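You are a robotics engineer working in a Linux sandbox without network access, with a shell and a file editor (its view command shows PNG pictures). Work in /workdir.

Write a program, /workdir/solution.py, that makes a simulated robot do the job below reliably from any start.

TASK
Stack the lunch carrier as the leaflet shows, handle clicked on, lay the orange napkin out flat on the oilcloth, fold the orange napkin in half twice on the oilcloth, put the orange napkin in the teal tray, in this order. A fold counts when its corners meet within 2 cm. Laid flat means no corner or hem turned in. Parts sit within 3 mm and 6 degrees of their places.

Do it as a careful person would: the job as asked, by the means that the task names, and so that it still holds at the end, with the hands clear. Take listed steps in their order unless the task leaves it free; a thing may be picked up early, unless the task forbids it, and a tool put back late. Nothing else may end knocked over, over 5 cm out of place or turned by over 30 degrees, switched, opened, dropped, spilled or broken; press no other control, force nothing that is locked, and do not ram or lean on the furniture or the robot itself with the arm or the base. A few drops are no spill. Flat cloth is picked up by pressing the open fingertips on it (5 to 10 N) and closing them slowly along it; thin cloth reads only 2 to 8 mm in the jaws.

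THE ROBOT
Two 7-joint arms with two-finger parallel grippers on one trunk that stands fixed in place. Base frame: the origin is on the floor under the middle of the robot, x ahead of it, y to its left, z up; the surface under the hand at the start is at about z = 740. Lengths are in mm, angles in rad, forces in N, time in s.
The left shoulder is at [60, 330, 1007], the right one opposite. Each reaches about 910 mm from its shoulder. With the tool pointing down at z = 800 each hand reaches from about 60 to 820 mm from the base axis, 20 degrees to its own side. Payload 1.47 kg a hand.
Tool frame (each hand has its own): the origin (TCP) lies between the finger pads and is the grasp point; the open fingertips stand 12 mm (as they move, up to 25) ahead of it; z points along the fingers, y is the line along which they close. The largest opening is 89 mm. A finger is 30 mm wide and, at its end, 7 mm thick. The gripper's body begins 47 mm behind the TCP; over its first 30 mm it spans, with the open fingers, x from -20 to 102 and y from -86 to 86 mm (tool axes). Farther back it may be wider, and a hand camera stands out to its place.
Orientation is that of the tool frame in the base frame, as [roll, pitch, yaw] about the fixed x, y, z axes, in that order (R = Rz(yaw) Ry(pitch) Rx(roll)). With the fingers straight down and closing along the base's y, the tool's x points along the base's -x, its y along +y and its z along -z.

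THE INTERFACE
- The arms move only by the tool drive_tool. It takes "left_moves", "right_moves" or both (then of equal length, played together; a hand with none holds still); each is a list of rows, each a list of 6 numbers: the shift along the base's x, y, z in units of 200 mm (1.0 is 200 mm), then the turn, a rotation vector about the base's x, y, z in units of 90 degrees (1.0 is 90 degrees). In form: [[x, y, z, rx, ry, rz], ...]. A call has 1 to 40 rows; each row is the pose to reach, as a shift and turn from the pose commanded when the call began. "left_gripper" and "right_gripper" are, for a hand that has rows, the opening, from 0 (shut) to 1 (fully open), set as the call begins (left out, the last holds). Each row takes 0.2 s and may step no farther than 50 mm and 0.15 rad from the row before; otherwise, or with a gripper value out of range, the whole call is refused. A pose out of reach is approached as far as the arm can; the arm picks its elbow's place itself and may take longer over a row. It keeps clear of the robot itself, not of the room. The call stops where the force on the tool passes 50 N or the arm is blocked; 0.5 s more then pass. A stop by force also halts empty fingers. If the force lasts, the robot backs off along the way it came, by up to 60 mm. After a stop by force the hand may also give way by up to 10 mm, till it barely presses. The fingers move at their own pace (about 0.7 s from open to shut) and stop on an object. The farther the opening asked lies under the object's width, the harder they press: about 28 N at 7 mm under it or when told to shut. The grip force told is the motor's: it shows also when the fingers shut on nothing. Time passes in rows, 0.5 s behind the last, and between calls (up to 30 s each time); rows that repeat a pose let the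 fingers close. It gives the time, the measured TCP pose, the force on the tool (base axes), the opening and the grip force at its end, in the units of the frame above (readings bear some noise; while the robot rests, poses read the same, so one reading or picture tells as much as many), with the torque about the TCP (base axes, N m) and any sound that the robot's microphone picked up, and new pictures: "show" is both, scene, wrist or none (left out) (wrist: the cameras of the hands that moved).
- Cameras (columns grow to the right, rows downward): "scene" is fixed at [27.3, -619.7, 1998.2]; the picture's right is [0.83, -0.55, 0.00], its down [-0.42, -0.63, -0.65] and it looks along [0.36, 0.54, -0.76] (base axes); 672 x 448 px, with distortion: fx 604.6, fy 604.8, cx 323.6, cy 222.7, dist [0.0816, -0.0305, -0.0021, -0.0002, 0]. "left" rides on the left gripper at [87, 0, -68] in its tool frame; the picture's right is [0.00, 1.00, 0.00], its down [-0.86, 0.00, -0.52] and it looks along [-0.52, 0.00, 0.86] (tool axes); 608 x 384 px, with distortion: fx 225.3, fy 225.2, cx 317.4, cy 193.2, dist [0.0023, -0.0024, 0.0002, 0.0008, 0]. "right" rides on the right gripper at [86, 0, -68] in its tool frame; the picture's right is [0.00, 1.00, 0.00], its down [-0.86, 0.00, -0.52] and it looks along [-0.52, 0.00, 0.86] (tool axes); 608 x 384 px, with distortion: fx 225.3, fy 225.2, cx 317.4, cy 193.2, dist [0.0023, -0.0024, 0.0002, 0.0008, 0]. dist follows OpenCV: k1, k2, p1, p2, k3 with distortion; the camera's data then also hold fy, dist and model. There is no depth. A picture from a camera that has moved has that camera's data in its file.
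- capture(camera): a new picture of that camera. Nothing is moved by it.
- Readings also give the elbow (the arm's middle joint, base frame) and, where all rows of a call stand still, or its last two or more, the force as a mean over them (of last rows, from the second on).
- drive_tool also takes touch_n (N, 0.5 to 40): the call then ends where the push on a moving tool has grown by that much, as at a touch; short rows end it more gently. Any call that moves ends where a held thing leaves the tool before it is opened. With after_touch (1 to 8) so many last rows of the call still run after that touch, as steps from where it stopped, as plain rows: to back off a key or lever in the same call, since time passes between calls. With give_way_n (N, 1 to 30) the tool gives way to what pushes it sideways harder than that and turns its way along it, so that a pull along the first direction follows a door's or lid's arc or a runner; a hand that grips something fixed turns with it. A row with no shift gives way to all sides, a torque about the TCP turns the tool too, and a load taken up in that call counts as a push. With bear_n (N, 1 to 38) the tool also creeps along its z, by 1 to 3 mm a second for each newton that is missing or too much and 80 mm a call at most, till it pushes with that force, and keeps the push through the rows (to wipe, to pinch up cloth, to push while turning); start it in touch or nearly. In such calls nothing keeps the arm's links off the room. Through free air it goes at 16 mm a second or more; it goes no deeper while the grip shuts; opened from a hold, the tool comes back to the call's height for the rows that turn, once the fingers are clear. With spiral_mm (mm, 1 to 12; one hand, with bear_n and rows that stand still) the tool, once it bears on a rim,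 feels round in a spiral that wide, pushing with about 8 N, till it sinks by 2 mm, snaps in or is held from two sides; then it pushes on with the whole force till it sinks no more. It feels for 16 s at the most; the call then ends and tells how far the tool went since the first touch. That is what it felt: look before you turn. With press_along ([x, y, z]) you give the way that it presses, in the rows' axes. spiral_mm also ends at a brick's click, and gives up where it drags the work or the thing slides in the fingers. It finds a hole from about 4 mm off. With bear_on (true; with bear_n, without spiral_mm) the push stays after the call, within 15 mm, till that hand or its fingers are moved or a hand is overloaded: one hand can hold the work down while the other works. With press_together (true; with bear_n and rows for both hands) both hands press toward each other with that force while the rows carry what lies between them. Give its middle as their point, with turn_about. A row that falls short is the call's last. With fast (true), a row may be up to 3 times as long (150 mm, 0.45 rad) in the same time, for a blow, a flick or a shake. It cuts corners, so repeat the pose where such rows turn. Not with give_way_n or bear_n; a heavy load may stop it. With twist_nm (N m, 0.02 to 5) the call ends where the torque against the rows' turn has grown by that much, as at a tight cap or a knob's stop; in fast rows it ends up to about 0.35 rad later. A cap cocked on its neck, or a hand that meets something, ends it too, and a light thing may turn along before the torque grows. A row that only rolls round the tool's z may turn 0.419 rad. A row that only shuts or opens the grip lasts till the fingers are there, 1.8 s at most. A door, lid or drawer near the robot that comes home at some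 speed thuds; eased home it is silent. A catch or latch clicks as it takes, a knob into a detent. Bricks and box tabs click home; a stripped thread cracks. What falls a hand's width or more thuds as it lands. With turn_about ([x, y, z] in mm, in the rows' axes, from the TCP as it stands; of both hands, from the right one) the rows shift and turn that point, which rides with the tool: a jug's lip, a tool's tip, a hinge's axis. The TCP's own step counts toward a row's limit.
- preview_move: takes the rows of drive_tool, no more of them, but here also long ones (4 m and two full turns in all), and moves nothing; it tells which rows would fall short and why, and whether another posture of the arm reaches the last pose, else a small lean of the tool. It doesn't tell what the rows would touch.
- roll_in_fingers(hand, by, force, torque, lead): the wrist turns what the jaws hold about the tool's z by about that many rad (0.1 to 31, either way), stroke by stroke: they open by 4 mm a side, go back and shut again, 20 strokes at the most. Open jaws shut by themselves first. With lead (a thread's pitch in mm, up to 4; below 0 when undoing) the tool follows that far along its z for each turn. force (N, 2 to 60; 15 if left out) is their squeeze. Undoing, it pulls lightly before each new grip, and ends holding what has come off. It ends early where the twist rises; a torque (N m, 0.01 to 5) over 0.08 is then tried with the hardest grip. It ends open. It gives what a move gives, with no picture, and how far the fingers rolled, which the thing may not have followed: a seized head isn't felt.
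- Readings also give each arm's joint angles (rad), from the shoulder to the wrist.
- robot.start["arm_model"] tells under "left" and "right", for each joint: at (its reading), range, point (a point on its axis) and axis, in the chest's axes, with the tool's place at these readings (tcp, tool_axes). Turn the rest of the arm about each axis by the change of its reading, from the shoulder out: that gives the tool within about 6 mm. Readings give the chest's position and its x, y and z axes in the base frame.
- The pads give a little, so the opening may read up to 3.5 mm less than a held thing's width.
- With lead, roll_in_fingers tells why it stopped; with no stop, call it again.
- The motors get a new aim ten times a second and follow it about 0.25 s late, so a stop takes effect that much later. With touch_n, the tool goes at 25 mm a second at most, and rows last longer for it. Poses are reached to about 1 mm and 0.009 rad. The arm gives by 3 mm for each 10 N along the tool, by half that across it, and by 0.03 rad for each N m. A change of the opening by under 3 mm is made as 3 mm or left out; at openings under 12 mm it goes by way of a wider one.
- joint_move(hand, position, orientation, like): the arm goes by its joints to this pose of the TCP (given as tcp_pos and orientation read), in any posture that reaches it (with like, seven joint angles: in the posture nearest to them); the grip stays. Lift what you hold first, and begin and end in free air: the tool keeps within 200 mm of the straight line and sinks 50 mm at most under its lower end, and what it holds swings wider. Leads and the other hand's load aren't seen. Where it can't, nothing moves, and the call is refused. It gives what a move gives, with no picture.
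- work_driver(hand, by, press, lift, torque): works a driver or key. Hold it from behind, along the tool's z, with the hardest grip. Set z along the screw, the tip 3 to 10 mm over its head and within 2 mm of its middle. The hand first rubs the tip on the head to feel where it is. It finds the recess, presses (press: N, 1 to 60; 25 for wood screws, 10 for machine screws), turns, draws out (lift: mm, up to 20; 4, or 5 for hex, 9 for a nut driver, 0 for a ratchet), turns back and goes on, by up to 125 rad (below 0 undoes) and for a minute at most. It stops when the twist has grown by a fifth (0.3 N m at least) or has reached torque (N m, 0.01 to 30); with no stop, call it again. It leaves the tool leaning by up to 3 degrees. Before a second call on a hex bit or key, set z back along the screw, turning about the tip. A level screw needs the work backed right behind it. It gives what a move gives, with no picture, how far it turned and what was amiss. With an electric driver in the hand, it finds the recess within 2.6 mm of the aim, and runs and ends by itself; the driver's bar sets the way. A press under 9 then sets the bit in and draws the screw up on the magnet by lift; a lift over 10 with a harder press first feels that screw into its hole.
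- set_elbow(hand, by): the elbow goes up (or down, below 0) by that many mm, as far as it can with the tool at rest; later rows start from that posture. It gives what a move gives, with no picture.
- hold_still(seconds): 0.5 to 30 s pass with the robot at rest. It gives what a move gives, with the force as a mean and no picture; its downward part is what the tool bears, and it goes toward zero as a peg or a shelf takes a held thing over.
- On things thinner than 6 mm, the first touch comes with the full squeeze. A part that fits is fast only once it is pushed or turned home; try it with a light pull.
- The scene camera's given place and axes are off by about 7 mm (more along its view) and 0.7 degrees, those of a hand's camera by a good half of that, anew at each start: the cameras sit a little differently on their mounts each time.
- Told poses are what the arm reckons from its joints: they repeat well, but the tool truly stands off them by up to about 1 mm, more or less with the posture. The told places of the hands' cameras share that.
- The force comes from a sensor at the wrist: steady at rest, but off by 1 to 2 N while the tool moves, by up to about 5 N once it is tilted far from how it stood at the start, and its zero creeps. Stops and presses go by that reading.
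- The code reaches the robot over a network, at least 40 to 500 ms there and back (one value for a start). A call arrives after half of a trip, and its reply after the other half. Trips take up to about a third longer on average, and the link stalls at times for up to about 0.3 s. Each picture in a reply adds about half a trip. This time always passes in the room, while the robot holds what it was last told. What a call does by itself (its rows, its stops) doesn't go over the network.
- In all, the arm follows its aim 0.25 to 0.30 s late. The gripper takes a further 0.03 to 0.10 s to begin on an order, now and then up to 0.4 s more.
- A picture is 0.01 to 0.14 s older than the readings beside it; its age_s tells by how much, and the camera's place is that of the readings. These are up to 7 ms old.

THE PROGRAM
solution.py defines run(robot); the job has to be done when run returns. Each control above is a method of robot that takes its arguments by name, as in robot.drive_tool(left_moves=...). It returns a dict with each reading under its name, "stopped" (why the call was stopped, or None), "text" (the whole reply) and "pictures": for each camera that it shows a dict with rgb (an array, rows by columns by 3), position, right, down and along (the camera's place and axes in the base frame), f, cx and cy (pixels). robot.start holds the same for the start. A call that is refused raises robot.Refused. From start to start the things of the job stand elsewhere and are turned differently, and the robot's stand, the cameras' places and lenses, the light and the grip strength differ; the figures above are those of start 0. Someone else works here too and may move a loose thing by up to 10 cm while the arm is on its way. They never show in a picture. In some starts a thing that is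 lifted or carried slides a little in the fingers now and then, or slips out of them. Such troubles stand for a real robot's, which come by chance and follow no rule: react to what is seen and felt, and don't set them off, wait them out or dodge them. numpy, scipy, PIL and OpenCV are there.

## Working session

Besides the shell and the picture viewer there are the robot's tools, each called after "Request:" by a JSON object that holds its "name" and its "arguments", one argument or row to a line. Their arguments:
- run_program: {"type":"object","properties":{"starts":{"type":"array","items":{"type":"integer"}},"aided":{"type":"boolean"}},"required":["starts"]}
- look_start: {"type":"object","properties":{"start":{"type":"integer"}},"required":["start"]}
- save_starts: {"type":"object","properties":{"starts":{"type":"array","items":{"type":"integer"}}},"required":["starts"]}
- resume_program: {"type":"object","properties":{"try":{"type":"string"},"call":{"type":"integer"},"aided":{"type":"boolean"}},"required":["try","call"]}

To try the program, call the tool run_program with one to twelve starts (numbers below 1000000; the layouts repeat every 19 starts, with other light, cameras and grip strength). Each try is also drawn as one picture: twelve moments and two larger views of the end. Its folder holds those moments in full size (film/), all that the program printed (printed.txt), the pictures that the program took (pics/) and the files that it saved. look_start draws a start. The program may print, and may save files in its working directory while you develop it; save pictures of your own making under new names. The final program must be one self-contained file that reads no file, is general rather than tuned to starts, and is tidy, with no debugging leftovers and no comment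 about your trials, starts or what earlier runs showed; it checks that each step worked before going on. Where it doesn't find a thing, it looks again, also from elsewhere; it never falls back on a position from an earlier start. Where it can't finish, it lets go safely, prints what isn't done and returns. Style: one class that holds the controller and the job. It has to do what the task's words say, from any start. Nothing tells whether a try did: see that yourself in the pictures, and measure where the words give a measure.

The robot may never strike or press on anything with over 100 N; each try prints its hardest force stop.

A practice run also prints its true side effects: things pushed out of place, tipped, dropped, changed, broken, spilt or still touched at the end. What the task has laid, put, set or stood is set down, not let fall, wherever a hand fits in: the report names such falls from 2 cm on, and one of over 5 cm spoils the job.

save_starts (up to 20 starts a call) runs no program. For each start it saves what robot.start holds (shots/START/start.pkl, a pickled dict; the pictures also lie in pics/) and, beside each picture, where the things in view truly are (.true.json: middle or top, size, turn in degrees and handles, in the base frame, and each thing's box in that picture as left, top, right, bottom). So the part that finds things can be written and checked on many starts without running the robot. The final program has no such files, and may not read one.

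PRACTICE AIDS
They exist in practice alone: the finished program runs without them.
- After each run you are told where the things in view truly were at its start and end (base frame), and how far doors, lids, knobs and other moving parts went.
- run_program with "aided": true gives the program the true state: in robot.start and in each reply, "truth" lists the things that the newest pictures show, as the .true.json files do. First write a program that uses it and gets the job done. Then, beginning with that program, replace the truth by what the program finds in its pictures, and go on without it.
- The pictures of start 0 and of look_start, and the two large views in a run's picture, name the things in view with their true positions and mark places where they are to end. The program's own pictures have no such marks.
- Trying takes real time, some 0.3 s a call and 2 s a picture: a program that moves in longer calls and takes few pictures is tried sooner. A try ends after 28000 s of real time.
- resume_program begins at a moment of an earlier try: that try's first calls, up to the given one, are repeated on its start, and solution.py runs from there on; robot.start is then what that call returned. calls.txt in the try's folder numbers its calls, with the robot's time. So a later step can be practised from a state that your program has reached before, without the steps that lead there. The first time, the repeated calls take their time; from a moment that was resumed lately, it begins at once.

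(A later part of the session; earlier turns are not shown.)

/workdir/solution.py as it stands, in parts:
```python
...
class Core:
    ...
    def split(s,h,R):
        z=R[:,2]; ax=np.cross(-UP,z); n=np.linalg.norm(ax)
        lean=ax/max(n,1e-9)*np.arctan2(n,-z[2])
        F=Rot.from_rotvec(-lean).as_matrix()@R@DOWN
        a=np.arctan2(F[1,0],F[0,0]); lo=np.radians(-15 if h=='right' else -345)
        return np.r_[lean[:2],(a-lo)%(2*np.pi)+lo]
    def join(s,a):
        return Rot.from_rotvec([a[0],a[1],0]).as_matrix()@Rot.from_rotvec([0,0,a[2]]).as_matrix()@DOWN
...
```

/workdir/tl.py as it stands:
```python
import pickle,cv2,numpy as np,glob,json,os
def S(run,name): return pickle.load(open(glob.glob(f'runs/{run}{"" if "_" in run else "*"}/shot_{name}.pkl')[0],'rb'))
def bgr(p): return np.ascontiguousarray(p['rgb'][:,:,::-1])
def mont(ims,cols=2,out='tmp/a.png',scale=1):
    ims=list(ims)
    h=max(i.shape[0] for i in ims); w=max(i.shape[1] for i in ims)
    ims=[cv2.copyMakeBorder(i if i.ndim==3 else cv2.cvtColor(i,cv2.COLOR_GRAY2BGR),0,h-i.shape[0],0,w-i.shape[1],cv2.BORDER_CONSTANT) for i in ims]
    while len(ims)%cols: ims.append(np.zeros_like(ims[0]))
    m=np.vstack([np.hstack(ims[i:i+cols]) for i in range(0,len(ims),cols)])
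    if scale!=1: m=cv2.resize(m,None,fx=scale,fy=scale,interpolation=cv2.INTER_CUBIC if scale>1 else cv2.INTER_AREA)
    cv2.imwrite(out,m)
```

View /workdir/tmp/a.png

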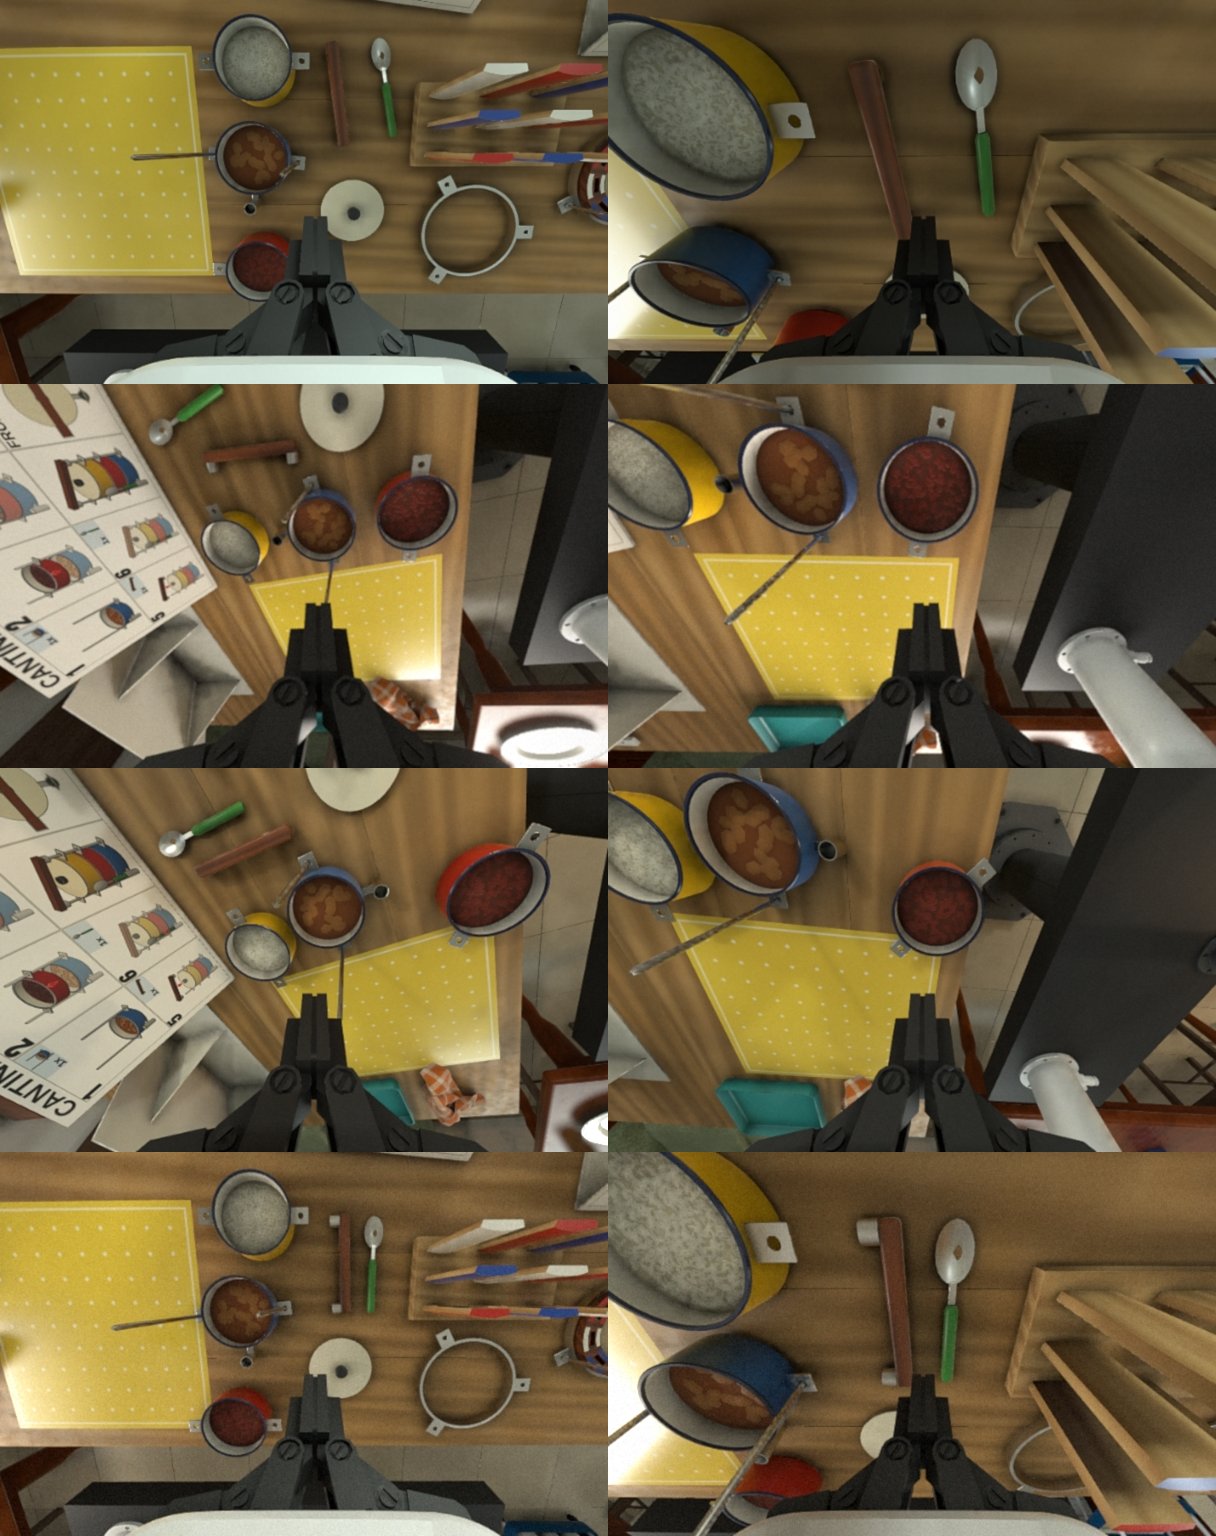

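```bash
mkdir -p /workdir/src; cd /workdir; cat > src/00_head.py <<'EOF'
"""Stack the lunch carrier, then spread the napkin, fold it twice and lay it in the tray.

Lengths are in mm and angles in degrees unless a name says otherwise. A pose is a pair
(position, rotation matrix) in the base frame.
"""
from types import SimpleNamespace

import cv2
import numpy as np
from scipy import ndimage
from scipy.optimize import least_squares
from scipy.spatial.transform import Rotation

LEFT, RIGHT = "left", "right"
OTHER = {LEFT: RIGHT, RIGHT: LEFT}
X, Y, UP = np.eye(3)
TABLE = 740.0

# The robot.
SHOULDER = {LEFT: np.array([60.0, 330.0, 1007.0]), RIGHT: np.array([60.0, -330.0, 1007.0])}
ARM_LENGTH, WRIST_OFFSET, TOOL_LENGTH = 648.0, 76.0, 247.0
FULL_GAP = 89.0
DOWN = np.diag([-1.0, 1.0, -1.0])
CAMERA_PLACE = np.array([86.5, 0.0, -68.0])
CAMERA_ALONG = np.array([-0.518, 0.0, 0.855])

# The things of the job.
OILCLOTH_HALF = np.array([200.0, 190.0])
DOT_PITCH = np.array([40.0, 38.0])
POT_RADIUS, POT_HEIGHT, RIM_RADIUS = 55.5, 54.0, 53.5
ROD_OFFSET, ROD_HEIGHT = 68.0, 191.0
SOCKET_OFFSET, SOCKET_HEIGHT = 80.0, 45.0


def vec(*values):
    return np.array(values, float)


def norm(v):
    return np.linalg.norm(v, axis=-1)


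def unit(v):
    v = np.asarray(v, float)
    return v / np.maximum(norm(v), 1e-9)[..., None]


def at_height(point, z):
    return vec(point[0], point[1], z)


def heading(v):
    return np.degrees(np.arctan2(v[1], v[0]))


def toward(angle):
    return vec(np.cos(np.radians(angle)), np.sin(np.radians(angle)), 0.0)


def wrap(value, period=360.0):
    return (value + period / 2) % period - period / 2


def turn(axis, angle):
    return Rotation.from_rotvec(unit(axis) * np.radians(angle)).as_matrix()


def facing(yaw, pitch=0.0):
    """Tool pointing down, its camera looking toward yaw; pitch tips the fingers to the camera's side."""
    return turn(UP, yaw) @ turn(Y, pitch) @ DOWN


def axes(z, x):
    """Rotation with the given z axis and an x axis as near to x as it can be."""
    y = unit(np.cross(z, x))
    return np.column_stack([np.cross(y, unit(z)), y, unit(z)])


def apply(pose, points):
    return np.asarray(points, float) @ pose[1].T + pose[0]


def chain(a, b):
    return apply(a, b[0]), a[1] @ b[1]


def inverse(pose):
    return -pose[1].T @ pose[0], pose[1].T


def shifted(pose, by):
    return pose[0] + by, pose[1]


def nudged(pose, change):
    """The pose after a shift (first three values) and a turn in rad (last three) along its own axes."""
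    return chain(pose, (change[:3], Rotation.from_rotvec(change[3:]).as_matrix()))


def angle_between(a, b):
    return np.degrees(Rotation.from_matrix(a @ b.T).magnitude())


def box_corners(xs, ys, zs):
    return np.array([(x, y, z) for x in xs for y in ys for z in zs], float)


def grid(xs, ys, z):
    return np.stack(np.broadcast_arrays(np.asarray(xs, float)[:, None], np.asarray(ys, float)[None, :], z), -1)


def circle_edge(centre, radius, count, tube=0.0, contrast=0, sense=1):
    """Edge samples of a level circle; each row is point, tangent, tube radius and expected contrast."""
    a = np.linspace(0, 2 * np.pi, count, endpoint=False)
    radial = np.column_stack([np.cos(a), np.sin(a), 0 * a])
    return np.column_stack([centre + radius * radial, sense * np.cross(UP, radial), 0 * a + tube, 0 * a + contrast])


def line_edge(start, end, count, tube=0.0, contrast=0):
    """Edge samples of a straight line; seen from above, the outside lies to its right."""
    start, end = vec(*start), vec(*end)
    t = (np.arange(count) + 0.5)[:, None] / count
    return np.column_stack([start + t * (end - start), 0 * t + unit(end - start), 0 * t + tube, 0 * t + contrast])


def tube_edges(start, end, count, radius, contrast=0):
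    return np.vstack([line_edge(start, end, count, radius, contrast), line_edge(end, start, count, radius, contrast)])


class LunchJob:
    """The two-arm controller and the job it does."""

    def __init__(self, robot):
        self.robot = robot
        self.state = dict(robot.start)
        self.mount = {LEFT: np.zeros(6), RIGHT: np.zeros(6)}
        self.oilcloth = None
        self.parts = {}

EOF
cat > src/10_motion.py <<'EOF'
    # ---------------------------------------------------------------- moving the arms

    def pose(self, hand):
        return (vec(*self.state[hand + "_tcp_pos"]),
                Rotation.from_euler("xyz", self.state[hand + "_orientation"]).as_matrix())

    def gap(self, hand):
        return self.state[hand + "_finger_gap"]

    def force(self, hand):
        return vec(*self.state[hand + "_ft_force"])

    @staticmethod
    def tip_length(gap):
        """How far the fingertips stand ahead of the TCP at this opening."""
        return np.sqrt(55.0 ** 2 - (gap / 2 - 9) ** 2) - 30

    @staticmethod
    def lean_and_twist(rotation):
        """Split a tool rotation into a lean from straight down (rotation vector) and a twist, in rad."""
        axis = np.cross(-UP, rotation[:, 2])
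        lean = unit(axis) * np.arctan2(norm(axis), -rotation[2, 2])
        rest = Rotation.from_rotvec(-lean).as_matrix() @ rotation @ DOWN
        return lean, np.arctan2(rest[1, 0], rest[0, 0])

    @staticmethod
    def wrist(hand, pose):
        """Where the forearm ends when the tool has this pose."""
        along = pose[1][:, 2]
        flange = pose[0] - TOOL_LENGTH * along
        back = SHOULDER[hand] - flange
        return flange + WRIST_OFFSET * unit(back - (back @ along) * along)

    def spare_reach(self, hand, pose):
        return ARM_LENGTH - norm(self.wrist(hand, pose) - SHOULDER[hand])

    def spare_twist(self, hand, pose):
        """Roughly how many degrees the last joint stays from its stops at this pose."""
        twist = np.degrees(self.lean_and_twist(pose[1])[1])
        return abs(wrap(twist - heading(pose[0] - SHOULDER[hand])))

    def tracks(self, goals, step):
        """Cut the hands' lists of poses into rows, turning each wrist the way that its last joint allows."""
        legs = {}
        for hand, poses in goals.items():
            position, rotation = self.pose(hand)
            lean, twist = self.lean_and_twist(rotation)
            last_joint = self.state[hand + "_joint angles"][6] * (1 if hand == RIGHT else -1)
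            middle = twist + last_joint - np.radians(heading(position - SHOULDER[hand]))
            legs[hand] = [np.r_[position, lean, twist]]
            for position, rotation in poses:
                lean, new = self.lean_and_twist(rotation)
                near = twist + wrap(new - twist, 2 * np.pi)
                centre = middle + np.radians(heading(position - SHOULDER[hand]))
                twist = near if abs(near - twist) < 0.3 else centre + wrap(new - centre, 2 * np.pi)
                legs[hand].append(np.r_[position, lean, twist])
        rows = {hand: [] for hand in goals}
        for k in range(len(next(iter(goals.values())))):
            changes = {hand: leg[k + 1] - leg[k] for hand, leg in legs.items()}
            count = int(max(max(norm(d[:3]) / step, (norm(d[3:6]) + abs(d[6])) / 0.13) for d in changes.values())) + 1
            for hand, change in changes.items():
                for q in legs[hand][k] + np.arange(1, count + 1)[:, None] / count * change:
                    rotation = Rotation.from_rotvec(q[3:6]) * Rotation.from_rotvec(q[6] * UP)
                    rows[hand].append((q[:3], rotation.as_matrix() @ DOWN))
        return rows

    def drive(self, **arguments):
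        reply = self.robot.drive_tool(**arguments)
        self.state.update(reply)
        return reply["stopped"]

    def move_both(self, goals, gaps=None, step=45.0, rest=0, **options):
        """Lead the hands through their poses together; returns why the motion stopped early, or None."""
        tracks = {hand: rows + rows[-1:] * rest for hand, rows in self.tracks(goals, step).items()}
        origin = {hand: self.pose(hand) for hand in goals}
        arguments = {hand + "_gripper": float(np.clip(gap / FULL_GAP, 0, 1)) for hand, gap in (gaps or {}).items()}
        while any(tracks.values()):
            rows = {hand: np.array([np.r_[(p - origin[hand][0]) / 200,
                                          Rotation.from_matrix(r @ origin[hand][1].T).as_rotvec() / (np.pi / 2)]
                                    for p, r in track[:40]]) for hand, track in tracks.items()}
            count = min(int(np.cumprod(norm(r[:, 3:]) < 1.6).sum()) for r in rows.values())
            stopped = self.drive(**{hand + "_moves": r[:count].tolist() for hand, r in rows.items()},
                                 **arguments, **options)
            if stopped:
                return stopped
            origin = {hand: track[count - 1] for hand, track in tracks.items()}
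            tracks = {hand: track[count:] for hand, track in tracks.items()}
        return None

    def move(self, hand, *poses, gap=None, **options):
        return self.move_both({hand: poses}, None if gap is None else {hand: gap}, **options)

    def shift(self, hand, by, **options):
        return self.move(hand, shifted(self.pose(hand), by), **options)

    def set_gap(self, hand, gap, rows=1, **options):
        return self.drive(**{hand + "_moves": [[0.0] * 6] * rows, hand + "_gripper": gap / FULL_GAP}, **options)

    def error(self, hand, pose):
        """Distance from a pose, with each degree counted as 2 mm."""
        here = self.pose(hand)
        return max(norm(here[0] - pose[0]), 2 * angle_between(here[1], pose[1]))

    def settle(self, hand, pose, tolerance=0.5):
        """Close in on a pose in free air."""
        for _ in range(3):
            if self.error(hand, pose) < tolerance:
                break
            self.move(hand, pose, step=20, rest=1)

EOF
cat > src/20_camera.py <<'EOF'
    # ---------------------------------------------------------------- pictures

    def make_view(self, hand, picture):
        left, _, right = np.linalg.svd(np.column_stack([picture["right"], picture["down"], picture["along"]]))
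        told = vec(*picture["position"]), left @ right
        view = SimpleNamespace(
            hand=hand, told=told, pose=nudged(told, self.mount[hand]), tool=self.pose(hand), gap=self.gap(hand),
            image=cv2.GaussianBlur(picture["rgb"].astype(np.float32), (0, 0), 0.7), dist=vec(*picture["dist"]),
            matrix=np.array([[picture["f"], 0, picture["cx"]], [0, picture["fy"], picture["cy"]], [0, 0, 1.0]]))
        view.free = self.beside_fingers(view)
        return view

    def look(self, hand):
        return self.make_view(hand, self.robot.capture(camera=hand)["pictures"][hand])

    @staticmethod
    def camera_at(place, rotation):
        """Tool pose that puts the hand's camera at a place."""
        return place - rotation @ CAMERA_PLACE, rotation

    def camera_on(self, target, distance, rotation):
        """Tool pose from which the hand's camera looks at a target."""
        return self.camera_at(target - distance * rotation @ CAMERA_ALONG, rotation)

    @staticmethod
    def project(view, points):
        q = (points - view.pose[0]) @ view.pose[1]
        x, y = (np.clip(q[..., k] / np.maximum(q[..., 2], 1e-3), -2.5, 2.5) for k in (0, 1))
        k1, k2, p1, p2 = view.dist[:4]
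        r2 = x * x + y * y
        radial = 1 + k1 * r2 + k2 * r2 * r2
        bent = np.stack([x * radial + 2 * p1 * x * y + p2 * (r2 + 2 * x * x),
                         y * radial + 2 * p2 * x * y + p1 * (r2 + 2 * y * y)], -1)
        return bent * np.diag(view.matrix)[:2] + view.matrix[:2, 2]

    @staticmethod
    def rays(view, pixels):
        flat = cv2.undistortPoints(np.asarray(pixels, float).reshape(-1, 1, 2), view.matrix, view.dist)[:, 0]
        return unit(np.column_stack([flat, np.ones(len(flat))]) @ view.pose[1].T)

    def on_level(self, view, pixels, z):
        rays = self.rays(view, pixels)
        return view.pose[0] + rays * ((z - view.pose[0][2]) / np.minimum(rays[:, 2:], -1e-3))

    @staticmethod
    def pick(image, pixels):
        """Values of an image at pixels of any array shape; zero outside it."""
        flat = pixels.reshape(-1, 2).astype(np.float32)
        padded = np.pad(flat, ((0, -len(flat) % 256), (0, 0))).reshape(-1, 256, 2)
        values = cv2.remap(image, padded, None, cv2.INTER_LINEAR).reshape(-1, *image.shape[2:])
        return values[:len(flat)].reshape(*pixels.shape[:-1], *image.shape[2:])

    def colours(self, view, points):
        """The colours seen toward points, and which of these are in the picture and clear of the fingers."""
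        pixels = self.project(view, points)
        return self.pick(view.image, pixels), self.pick(view.free, pixels) > 0.99

    def gripper_boxes(self, gap):
        """Rough boxes round the fingers and their links, as (x, y, z) ranges in the tool frame."""
        tip, inner = self.tip_length(gap), gap / 2
        boxes = [((-45, 45), (-55, 55), (-240, -88))]
        for side in (1, -1):
            boxes += [((-16, 16), (side * inner, side * (inner + 8)), (tip - 22, tip)),
                      ((-16, 16), (side * inner, side * (inner + 14)), (tip - 45, tip - 22)),
                      ((-20, 20), (side * (inner - 4), side * (inner + 24)), (tip - 62, tip - 45)),
                      ((-20, 20), (0, side * (inner + 42)), (-88, tip - 62))]
        return boxes

    def beside_fingers(self, view):
        """Mask of the part of a hand's picture that its own gripper leaves free."""
        free = np.ones(view.image.shape[:2], np.uint8)
        for box in self.gripper_boxes(view.gap)[1:] + [((-37, 37), (-40, 40), (-80, -76))]:
            corners = self.project(view, apply(view.tool, box_corners(*box)))
            cv2.fillConvexPoly(free, cv2.convexHull(corners.astype(np.int32)), 0)
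        free[-30:] = 0
        return cv2.erode(free, np.ones((7, 7), np.uint8), borderValue=0).astype(np.float32)

    @staticmethod
    def tints(colours):
        """Log ratios of red and of blue to green, and log brightness."""
        log = np.log(colours + 8)
        return log[..., 0] - log[..., 1], log[..., 2] - log[..., 1], log[..., 1]

    # ---------------------------------------------------------------- the oilcloth, and the cameras' mounts

    def yellow(self, colours):
        red, blue, light = self.tints(colours)
        return (red > -0.12) & (red < 0.26) & (blue < -0.55 - red) & (light > 4.0)

    def find_dots(self, view):
        """Centres of the oilcloth's dots in a picture."""
        ground = cv2.medianBlur(view.image.astype(np.uint8), 13).astype(np.float32)
        red, blue, _ = self.tints(ground)
        inside = ndimage.binary_erosion((abs(red - 0.07) < 0.22) & (blue < -0.4) & (view.free > 0), iterations=6)
        rise = view.image[..., 2] - ground[..., 2]
        dots = []
        for v, u in zip(*np.nonzero(inside & (rise > 12) & (rise == ndimage.maximum_filter(rise, 9)))):
            patch = rise[v - 6:v + 7, u - 6:u + 7] - 0.4 * rise[v, u]
            labels = ndimage.label(patch > 0)[0]
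            blob = labels == labels[6, 6]
            if blob[1:-1, 1:-1].sum() == blob.sum():
                dots.append(vec(u - 6, v - 6) + ndimage.center_of_mass(blob * patch)[::-1])
        return np.array(dots)

    def camera_from_dots(self, view):
        """The camera's pose in the frame of the dot lattice, and the cells of the dots; None if they are too few."""
        dots = self.find_dots(view)
        if len(dots) < 20:
            return None
        spots = self.on_level(view, dots, TABLE)
        links = (spots[:, None] - spots[None]).reshape(-1, 3)
        links = links[abs(norm(links) - DOT_PITCH.mean()) < 5]
        angle = np.degrees(np.angle(np.sum((links[:, 0] + 1j * links[:, 1]) ** 4))) / 4
        results = []
        for yaw in (angle, angle + 90):
            seed = spots[np.argmin(norm(spots - np.median(spots, 0)))]
            trial = SimpleNamespace(**vars(view))
            trial.pose = chain(inverse((seed, turn(UP, yaw))), view.pose)
            for radius, tolerance in ((100, 9), (150, 6), (400, 5), (400, 1.5)):
                flat = self.on_level(trial, dots, 0)[:, :2]
                cells = np.round(flat / DOT_PITCH)
                good = (norm(flat) < radius) & (norm(flat - cells * DOT_PITCH) < tolerance)
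                if good.sum() < 8:
                    break
                points, start = np.column_stack([cells * DOT_PITCH, 0 * cells[:, 0]])[good], trial.pose

                def misfit(change):
                    trial.pose = nudged(start, change)
                    return (self.project(trial, points) - dots[good]).ravel()

                fit = least_squares(misfit, np.zeros(6), loss="cauchy", f_scale=0.4, x_scale="jac")
                trial.pose = nudged(start, fit.x)
            else:
                results.append((np.median(abs(fit.fun)) * len(dots) / good.sum(), good.sum(), trial.pose, cells[good]))
        best = min(results, key=lambda result: result[0], default=None)
        return best[2:] if best and best[0] < 0.4 and best[1] >= 18 else None

    def solve_mounts(self, sightings):
        """Fit both cameras' mounting errors and the oilcloth's pose to (view, camera pose on the lattice, cells)."""
        def lattice(view, seen, mount):
            return chain(nudged(view.told, mount), inverse(seen))

        def mounts(x):
            return {LEFT: x[:6], RIGHT: x[6:12]}

        def misfit(x):
            errors = [x[:12] / np.tile([10, 10, 10, 0.03, 0.03, 0.03], 2)]
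            for view, seen, _ in sightings:
                eye = nudged(view.told, mounts(x)[view.hand])
                tilt = Rotation.from_matrix(turn(UP, -x[14]) @ eye[1] @ seen[1].T)
                half_turn = turn(UP, 180 * round(tilt.magnitude() / np.pi))
                offset = turn(UP, -x[14]) @ (eye[0] - vec(x[12], x[13], TABLE)) - half_turn @ seen[0]
                errors += [np.r_[wrap(offset[:2], DOT_PITCH), offset[2]] / 0.6,
                           (tilt * Rotation.from_matrix(half_turn)).as_rotvec() / 0.001]
            return np.concatenate(errors)

        first = lattice(*sightings[0][:2], np.zeros(6))
        x = np.r_[np.zeros(12), first[0][:2], wrap(heading(first[1][:, 0]), 180)]
        x = least_squares(misfit, x, loss="soft_l1", f_scale=2, x_scale="jac").x
        self.mount = mounts(x)
        frame = vec(x[12], x[13], TABLE), turn(UP, x[14])
        cells = np.vstack([
            np.round(apply(chain(inverse(frame), lattice(view, seen, self.mount[view.hand])),
                           np.column_stack([own * DOT_PITCH, 0 * own[:, 0]]))[:, :2] / DOT_PITCH)
            for view, seen, own in sightings])
        middle = [max(range(-8, 9), key=lambda k: np.sum(abs(column - k) <= 4)) for column in cells.T]
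        self.oilcloth = apply(frame, np.r_[middle * DOT_PITCH, 0]), frame[1]

EOF
cat > build.py <<'EOF'
import glob,sys
s=''.join(open(f).read() for f in sorted(glob.glob('src/*.py')))
open('job.py','w').write(s)
if len(sys.argv)>1: s+='\n'+open('dev.py').read()+open(sys.argv[1]).read()
open('solution.py','w').write(s)
EOF
cat > off.py <<'EOF'
from tl import *
import subprocess,types,glob as G
open('job.py','w').write(''.join(open(f).read() for f in sorted(G.glob('src/*.py'))))
from job import *
np.set_printoptions(precision=2,suppress=True,linewidth=170)
def J(): return LunchJob(types.SimpleNamespace(start={}))
def VW(j,s,h):
    j.state.update(s['state']); return j.make_view(h,s['pic'])
def img(v): return np.ascontiguousarray(v.image[:,:,::-1]).clip(0,255).astype(np.uint8)
def calib(run):
    j=J(); si=[]
    for n in 'calL0 calL1 calL2 calR0 calR1 calR2 survey car red yel'.split():
        v=VW(j,S(run,n),LEFT if 'L' in n else RIGHT); r=j.camera_from_dots(v)
        if r: si.append((v,*r))
    j.solve_mounts(si); j.si=si; return j
EOF
cat > t1.py <<'EOF'
from off import *
import time
ims=[]
for r in (4,8,12,13,15,16,25,28):
    t=time.time(); j=calib(f'007_start{r}')
    print(r,len(j.si),[len(s[2]) for s in j.si],*[np.r_[m[:3],np.degrees(m[3:])] for m in j.mount.values()],j.oilcloth[0],round(heading(j.oilcloth[1][:,0]),2),round(time.time()-t,1))
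    if r in(4,28):
        for h,s in ((RIGHT,S(f'007_start{r}','red')),):
            v=VW(j,s,h); im=img(v); im[cv2.Canny((v.free*255).astype(np.uint8),1,1)>0]=(0,255,0); ims.append(cv2.convertScaleAbs(im,alpha=2))
        d=pickle.load(open(f'shots/{r%19}/start.pkl','rb'))
        if r==4:
          for h in (LEFT,RIGHT):
            v=VW(j,dict(state=d,pic=d['pictures'][h]),h); im=img(v); im[cv2.Canny((v.free*255).astype(np.uint8),1,1)>0]=(0,255,0); ims.append(cv2.convertScaleAbs(im,alpha=2))
mont(ims)
EOF
python3 t1.py
```

```text
4 10 [60, 65, 67, 58, 75, 75, 73, 57, 51, 62] [ 0.48 -3.07  0.87  0.15 -0.08  0.37] [ 1.95  3.11 -5.37 -0.   -0.2   0.31] [539.88 320.66 740.  ] -0.06 0.9
8 10 [61, 61, 61, 70, 69, 76, 68, 35, 58, 59] [ 2.39 -1.88 -1.85 -0.06 -0.22 -0.08] [ 2.58  2.53 -1.7  -0.13 -0.1  -0.15] [589.37 220.21 740.  ] -0.08 0.9
12 10 [57, 65, 69, 36, 37, 37, 36, 33, 51, 51] [-0.89  1.61 -0.99 -0.42 -0.3  -0.03] [ 0.1   1.37  5.18 -0.06  0.12  0.43] [539.86 318.86 740.  ] -0.14 0.9
13 10 [57, 65, 68, 40, 40, 40, 40, 40, 56, 49] [-0.35 -0.89 -1.66  0.05  0.29 -0.13] [-3.3   1.67  3.01 -0.44 -0.11  0.39] [540.09 269.83 740.  ] -0.14 0.9
15 10 [55, 66, 69, 47, 47, 47, 47, 47, 64, 62] [ 0.12  1.23  2.5  -0.34 -0.12  0.63] [ 1.19 -2.64  1.41  0.1   0.04 -0.01] [540.01 219.33 740.  ] -0.1 0.8
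16 10 [59, 64, 67, 44, 43, 43, 43, 45, 53, 49] [ 1.93  3.19 -2.61  0.31  0.22  0.33] [ 3.02  1.76 -2.2  -0.17  0.12  0.33] [540.78 220.86 740.  ] -0.34 0.9
25 10 [60, 65, 69, 37, 37, 37, 37, 37, 52, 54] [-0.56  0.37 -0.88  0.14 -0.36  0.16] [ 2.76  0.84 -0.59 -0.01 -0.09  0.57] [538.99 269.3  740.  ] -0.23 0.8
28 10 [62, 65, 68, 58, 76, 76, 67, 40, 64, 64] [-1.28 -0.75  0.4  -0.43  0.29  0.02] [  2.43  -1.37 -10.34  -0.05   0.13   0.11] [540.54 319.32 740.  ] -0.28 0.9
```

View /workdir/tmp/a.png

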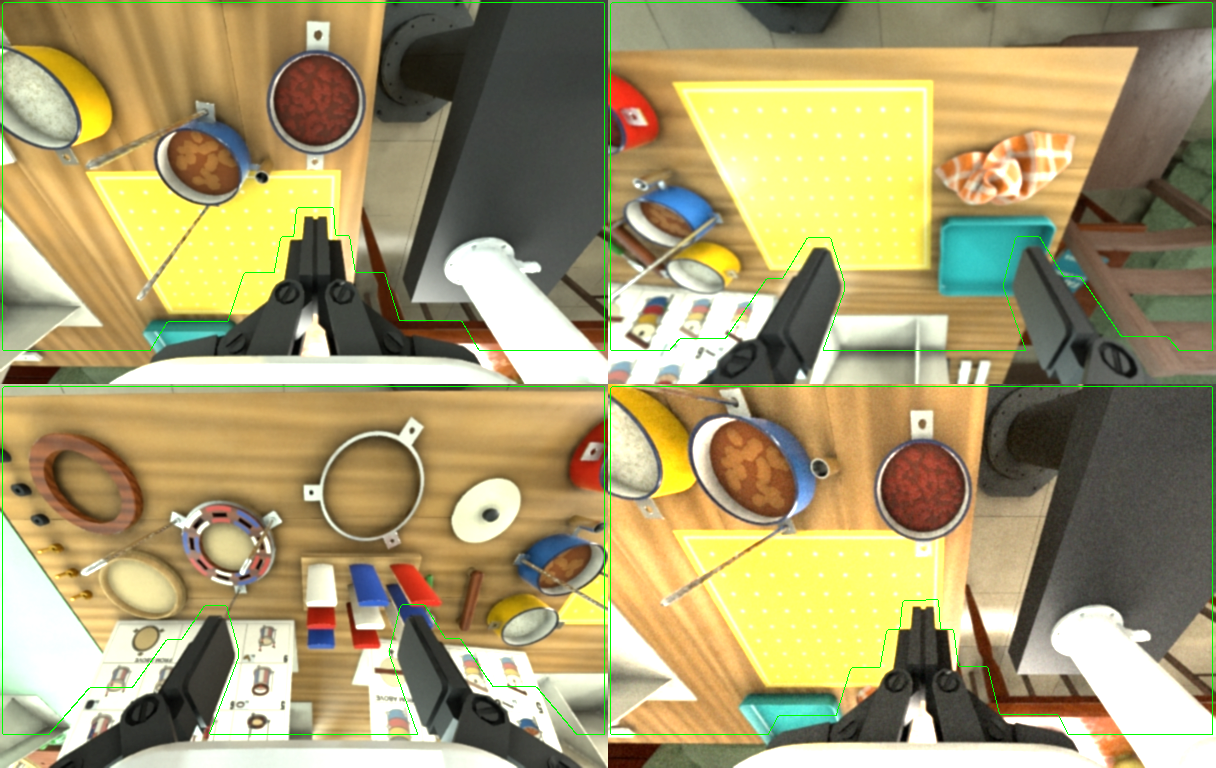

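```bash
cd /workdir && ls && cat src/00_head.py && cat src/10_motion.py
```

```text
build.py
cal0.py
cal1.py
cal2.py
core.py
exp.py
geo.py
job.py
lib0.py
meas.py
off.py
pics
runs
shots
solution.py
src
start0
t1.py
tl.py
tmp
"""Stack the lunch carrier, then spread the napkin, fold it twice and lay it in the tray.

Lengths are in mm and angles in degrees unless a name says otherwise. A pose is a pair
(position, rotation matrix) in the base frame.
"""
from types import SimpleNamespace

import cv2
import numpy as np
from scipy import ndimage
from scipy.optimize import least_squares
from scipy.spatial.transform import Rotation

LEFT, RIGHT = "left", "right"
OTHER = {LEFT: RIGHT, RIGHT: LEFT}
X, Y, UP = np.eye(3)
TABLE = 740.0

# The robot.
SHOULDER = {LEFT: np.array([60.0, 330.0, 1007.0]), RIGHT: np.array([60.0, -330.0, 1007.0])}
ARM_LENGTH, WRIST_OFFSET, TOOL_LENGTH = 648.0, 76.0, 247.0
FULL_GAP = 89.0
DOWN = np.diag([-1.0, 1.0, -1.0])
CAMERA_PLACE = np.array([86.5, 0.0, -68.0])
CAMERA_ALONG = np.array([-0.518, 0.0, 0.855])

# The things of the job.
OILCLOTH_HALF = np.array([200.0, 190.0])
DOT_PITCH = np.array([40.0, 38.0])
POT_RADIUS, POT_HEIGHT, RIM_RADIUS = 55.5, 54.0, 53.5
ROD_OFFSET, ROD_HEIGHT = 68.0, 191.0
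SOCKET_OFFSET, SOCKET_HEIGHT = 80.0, 45.0


def vec(*values):
    return np.array(values, float)


def norm(v):
    return np.linalg.norm(v, axis=-1)


def unit(v):
    v = np.asarray(v, float)
    return v / np.maximum(norm(v), 1e-9)[..., None]


def at_height(point, z):
    return vec(point[0], point[1], z)


def heading(v):
    return np.degrees(np.arctan2(v[1], v[0]))


def toward(angle):
    return vec(np.cos(np.radians(angle)), np.sin(np.radians(angle)), 0.0)


def wrap(value, period=360.0):
    return (value + period / 2) % period - period / 2


def turn(axis, angle):
    return Rotation.from_rotvec(unit(axis) * np.radians(angle)).as_matrix()


def facing(yaw, pitch=0.0):
    """Tool pointing down, its camera looking toward yaw; pitch tips the fingers to the camera's side."""
    return turn(UP, yaw) @ turn(Y, pitch) @ DOWN


def axes(z, x):
    """Rotation with the given z axis and an x axis as near to x as it can be."""
    y = unit(np.cross(z, x))
    return np.column_stack([np.cross(y, unit(z)), y, unit(z)])


def apply(pose, points):
    return np.asarray(points, float) @ pose[1].T + pose[0]


def chain(a, b):
    return apply(a, b[0]), a[1] @ b[1]


def inverse(pose):
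    return -pose[1].T @ pose[0], pose[1].T


def shifted(pose, by):
    return pose[0] + by, pose[1]


def nudged(pose, change):
    """The pose after a shift (first three values) and a turn in rad (last three) along its own axes."""
    return chain(pose, (change[:3], Rotation.from_rotvec(change[3:]).as_matrix()))


def angle_between(a, b):
    return np.degrees(Rotation.from_matrix(a @ b.T).magnitude())


def box_corners(xs, ys, zs):
    return np.array([(x, y, z) for x in xs for y in ys for z in zs], float)


def grid(xs, ys, z):
    return np.stack(np.broadcast_arrays(np.asarray(xs, float)[:, None], np.asarray(ys, float)[None, :], z), -1)


def circle_edge(centre, radius, count, tube=0.0, contrast=0, sense=1):
    """Edge samples of a level circle; each row is point, tangent, tube radius and expected contrast."""
    a = np.linspace(0, 2 * np.pi, count, endpoint=False)
    radial = np.column_stack([np.cos(a), np.sin(a), 0 * a])
    return np.column_stack([centre + radius * radial, sense * np.cross(UP, radial), 0 * a + tube, 0 * a + contrast])


def line_edge(start, end, count, tube=0.0, contrast=0):
    """Edge samples of a straight line; seen from above, the outside lies to its right."""
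    start, end = vec(*start), vec(*end)
    t = (np.arange(count) + 0.5)[:, None] / count
    return np.column_stack([start + t * (end - start), 0 * t + unit(end - start), 0 * t + tube, 0 * t + contrast])


def tube_edges(start, end, count, radius, contrast=0):
    return np.vstack([line_edge(start, end, count, radius, contrast), line_edge(end, start, count, radius, contrast)])


class LunchJob:
    """The two-arm controller and the job it does."""

    def __init__(self, robot):
        self.robot = robot
        self.state = dict(robot.start)
        self.mount = {LEFT: np.zeros(6), RIGHT: np.zeros(6)}
        self.oilcloth = None
        self.parts = {}

    # ---------------------------------------------------------------- moving the arms

    def pose(self, hand):
        return (vec(*self.state[hand + "_tcp_pos"]),
                Rotation.from_euler("xyz", self.state[hand + "_orientation"]).as_matrix())

    def gap(self, hand):
        return self.state[hand + "_finger_gap"]

    def force(self, hand):
        return vec(*self.state[hand + "_ft_force"])

    @staticmethod
    def tip_length(gap):
        """How far the fingertips stand ahead of the TCP at this opening."""
        return np.sqrt(55.0 ** 2 - (gap / 2 - 9) ** 2) - 30

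    @staticmethod
    def lean_and_twist(rotation):
        """Split a tool rotation into a lean from straight down (rotation vector) and a twist, in rad."""
        axis = np.cross(-UP, rotation[:, 2])
        lean = unit(axis) * np.arctan2(norm(axis), -rotation[2, 2])
        rest = Rotation.from_rotvec(-lean).as_matrix() @ rotation @ DOWN
        return lean, np.arctan2(rest[1, 0], rest[0, 0])

    @staticmethod
    def wrist(hand, pose):
        """Where the forearm ends when the tool has this pose."""
        along = pose[1][:, 2]
        flange = pose[0] - TOOL_LENGTH * along
        back = SHOULDER[hand] - flange
        return flange + WRIST_OFFSET * unit(back - (back @ along) * along)

    def spare_reach(self, hand, pose):
        return ARM_LENGTH - norm(self.wrist(hand, pose) - SHOULDER[hand])

    def spare_twist(self, hand, pose):
        """Roughly how many degrees the last joint stays from its stops at this pose."""
        twist = np.degrees(self.lean_and_twist(pose[1])[1])
        return abs(wrap(twist - heading(pose[0] - SHOULDER[hand])))

    def tracks(self, goals, step):
        """Cut the hands' lists of poses into rows, turning each wrist the way that its last joint allows."""
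        legs = {}
        for hand, poses in goals.items():
            position, rotation = self.pose(hand)
            lean, twist = self.lean_and_twist(rotation)
            last_joint = self.state[hand + "_joint angles"][6] * (1 if hand == RIGHT else -1)
            middle = twist + last_joint - np.radians(heading(position - SHOULDER[hand]))
            legs[hand] = [np.r_[position, lean, twist]]
            for position, rotation in poses:
                lean, new = self.lean_and_twist(rotation)
                near = twist + wrap(new - twist, 2 * np.pi)
                centre = middle + np.radians(heading(position - SHOULDER[hand]))
                twist = near if abs(near - twist) < 0.3 else centre + wrap(new - centre, 2 * np.pi)
                legs[hand].append(np.r_[position, lean, twist])
        rows = {hand: [] for hand in goals}
        for k in range(len(next(iter(goals.values())))):
            changes = {hand: leg[k + 1] - leg[k] for hand, leg in legs.items()}
            count = int(max(max(norm(d[:3]) / step, (norm(d[3:6]) + abs(d[6])) / 0.13) for d in changes.values())) + 1
            for hand, change in changes.items():
                for q in legs[hand][k] + np.arange(1, count + 1)[:, None] / count * change:
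                    rotation = Rotation.from_rotvec(q[3:6]) * Rotation.from_rotvec(q[6] * UP)
                    rows[hand].append((q[:3], rotation.as_matrix() @ DOWN))
        return rows

    def drive(self, **arguments):
        reply = self.robot.drive_tool(**arguments)
        self.state.update(reply)
        return reply["stopped"]

    def move_both(self, goals, gaps=None, step=45.0, rest=0, **options):
        """Lead the hands through their poses together; returns why the motion stopped early, or None."""
        tracks = {hand: rows + rows[-1:] * rest for hand, rows in self.tracks(goals, step).items()}
        origin = {hand: self.pose(hand) for hand in goals}
        arguments = {hand + "_gripper": float(np.clip(gap / FULL_GAP, 0, 1)) for hand, gap in (gaps or {}).items()}
        while any(tracks.values()):
            rows = {hand: np.array([np.r_[(p - origin[hand][0]) / 200,
                                          Rotation.from_matrix(r @ origin[hand][1].T).as_rotvec() / (np.pi / 2)]
                                    for p, r in track[:40]]) for hand, track in tracks.items()}
            count = min(int(np.cumprod(norm(r[:, 3:]) < 1.6).sum()) for r in rows.values())
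            stopped = self.drive(**{hand + "_moves": r[:count].tolist() for hand, r in rows.items()},
                                 **arguments, **options)
            if stopped:
                return stopped
            origin = {hand: track[count - 1] for hand, track in tracks.items()}
            tracks = {hand: track[count:] for hand, track in tracks.items()}
        return None

    def move(self, hand, *poses, gap=None, **options):
        return self.move_both({hand: poses}, None if gap is None else {hand: gap}, **options)

    def shift(self, hand, by, **options):
        return self.move(hand, shifted(self.pose(hand), by), **options)

    def set_gap(self, hand, gap, rows=1, **options):
        return self.drive(**{hand + "_moves": [[0.0] * 6] * rows, hand + "_gripper": gap / FULL_GAP}, **options)

    def error(self, hand, pose):
        """Distance from a pose, with each degree counted as 2 mm."""
        here = self.pose(hand)
        return max(norm(here[0] - pose[0]), 2 * angle_between(here[1], pose[1]))

    def settle(self, hand, pose, tolerance=0.5):
        """Close in on a pose in free air."""
        for _ in range(3):
            if self.error(hand, pose) < tolerance:
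                break
            self.move(hand, pose, step=20, rest=1)
```

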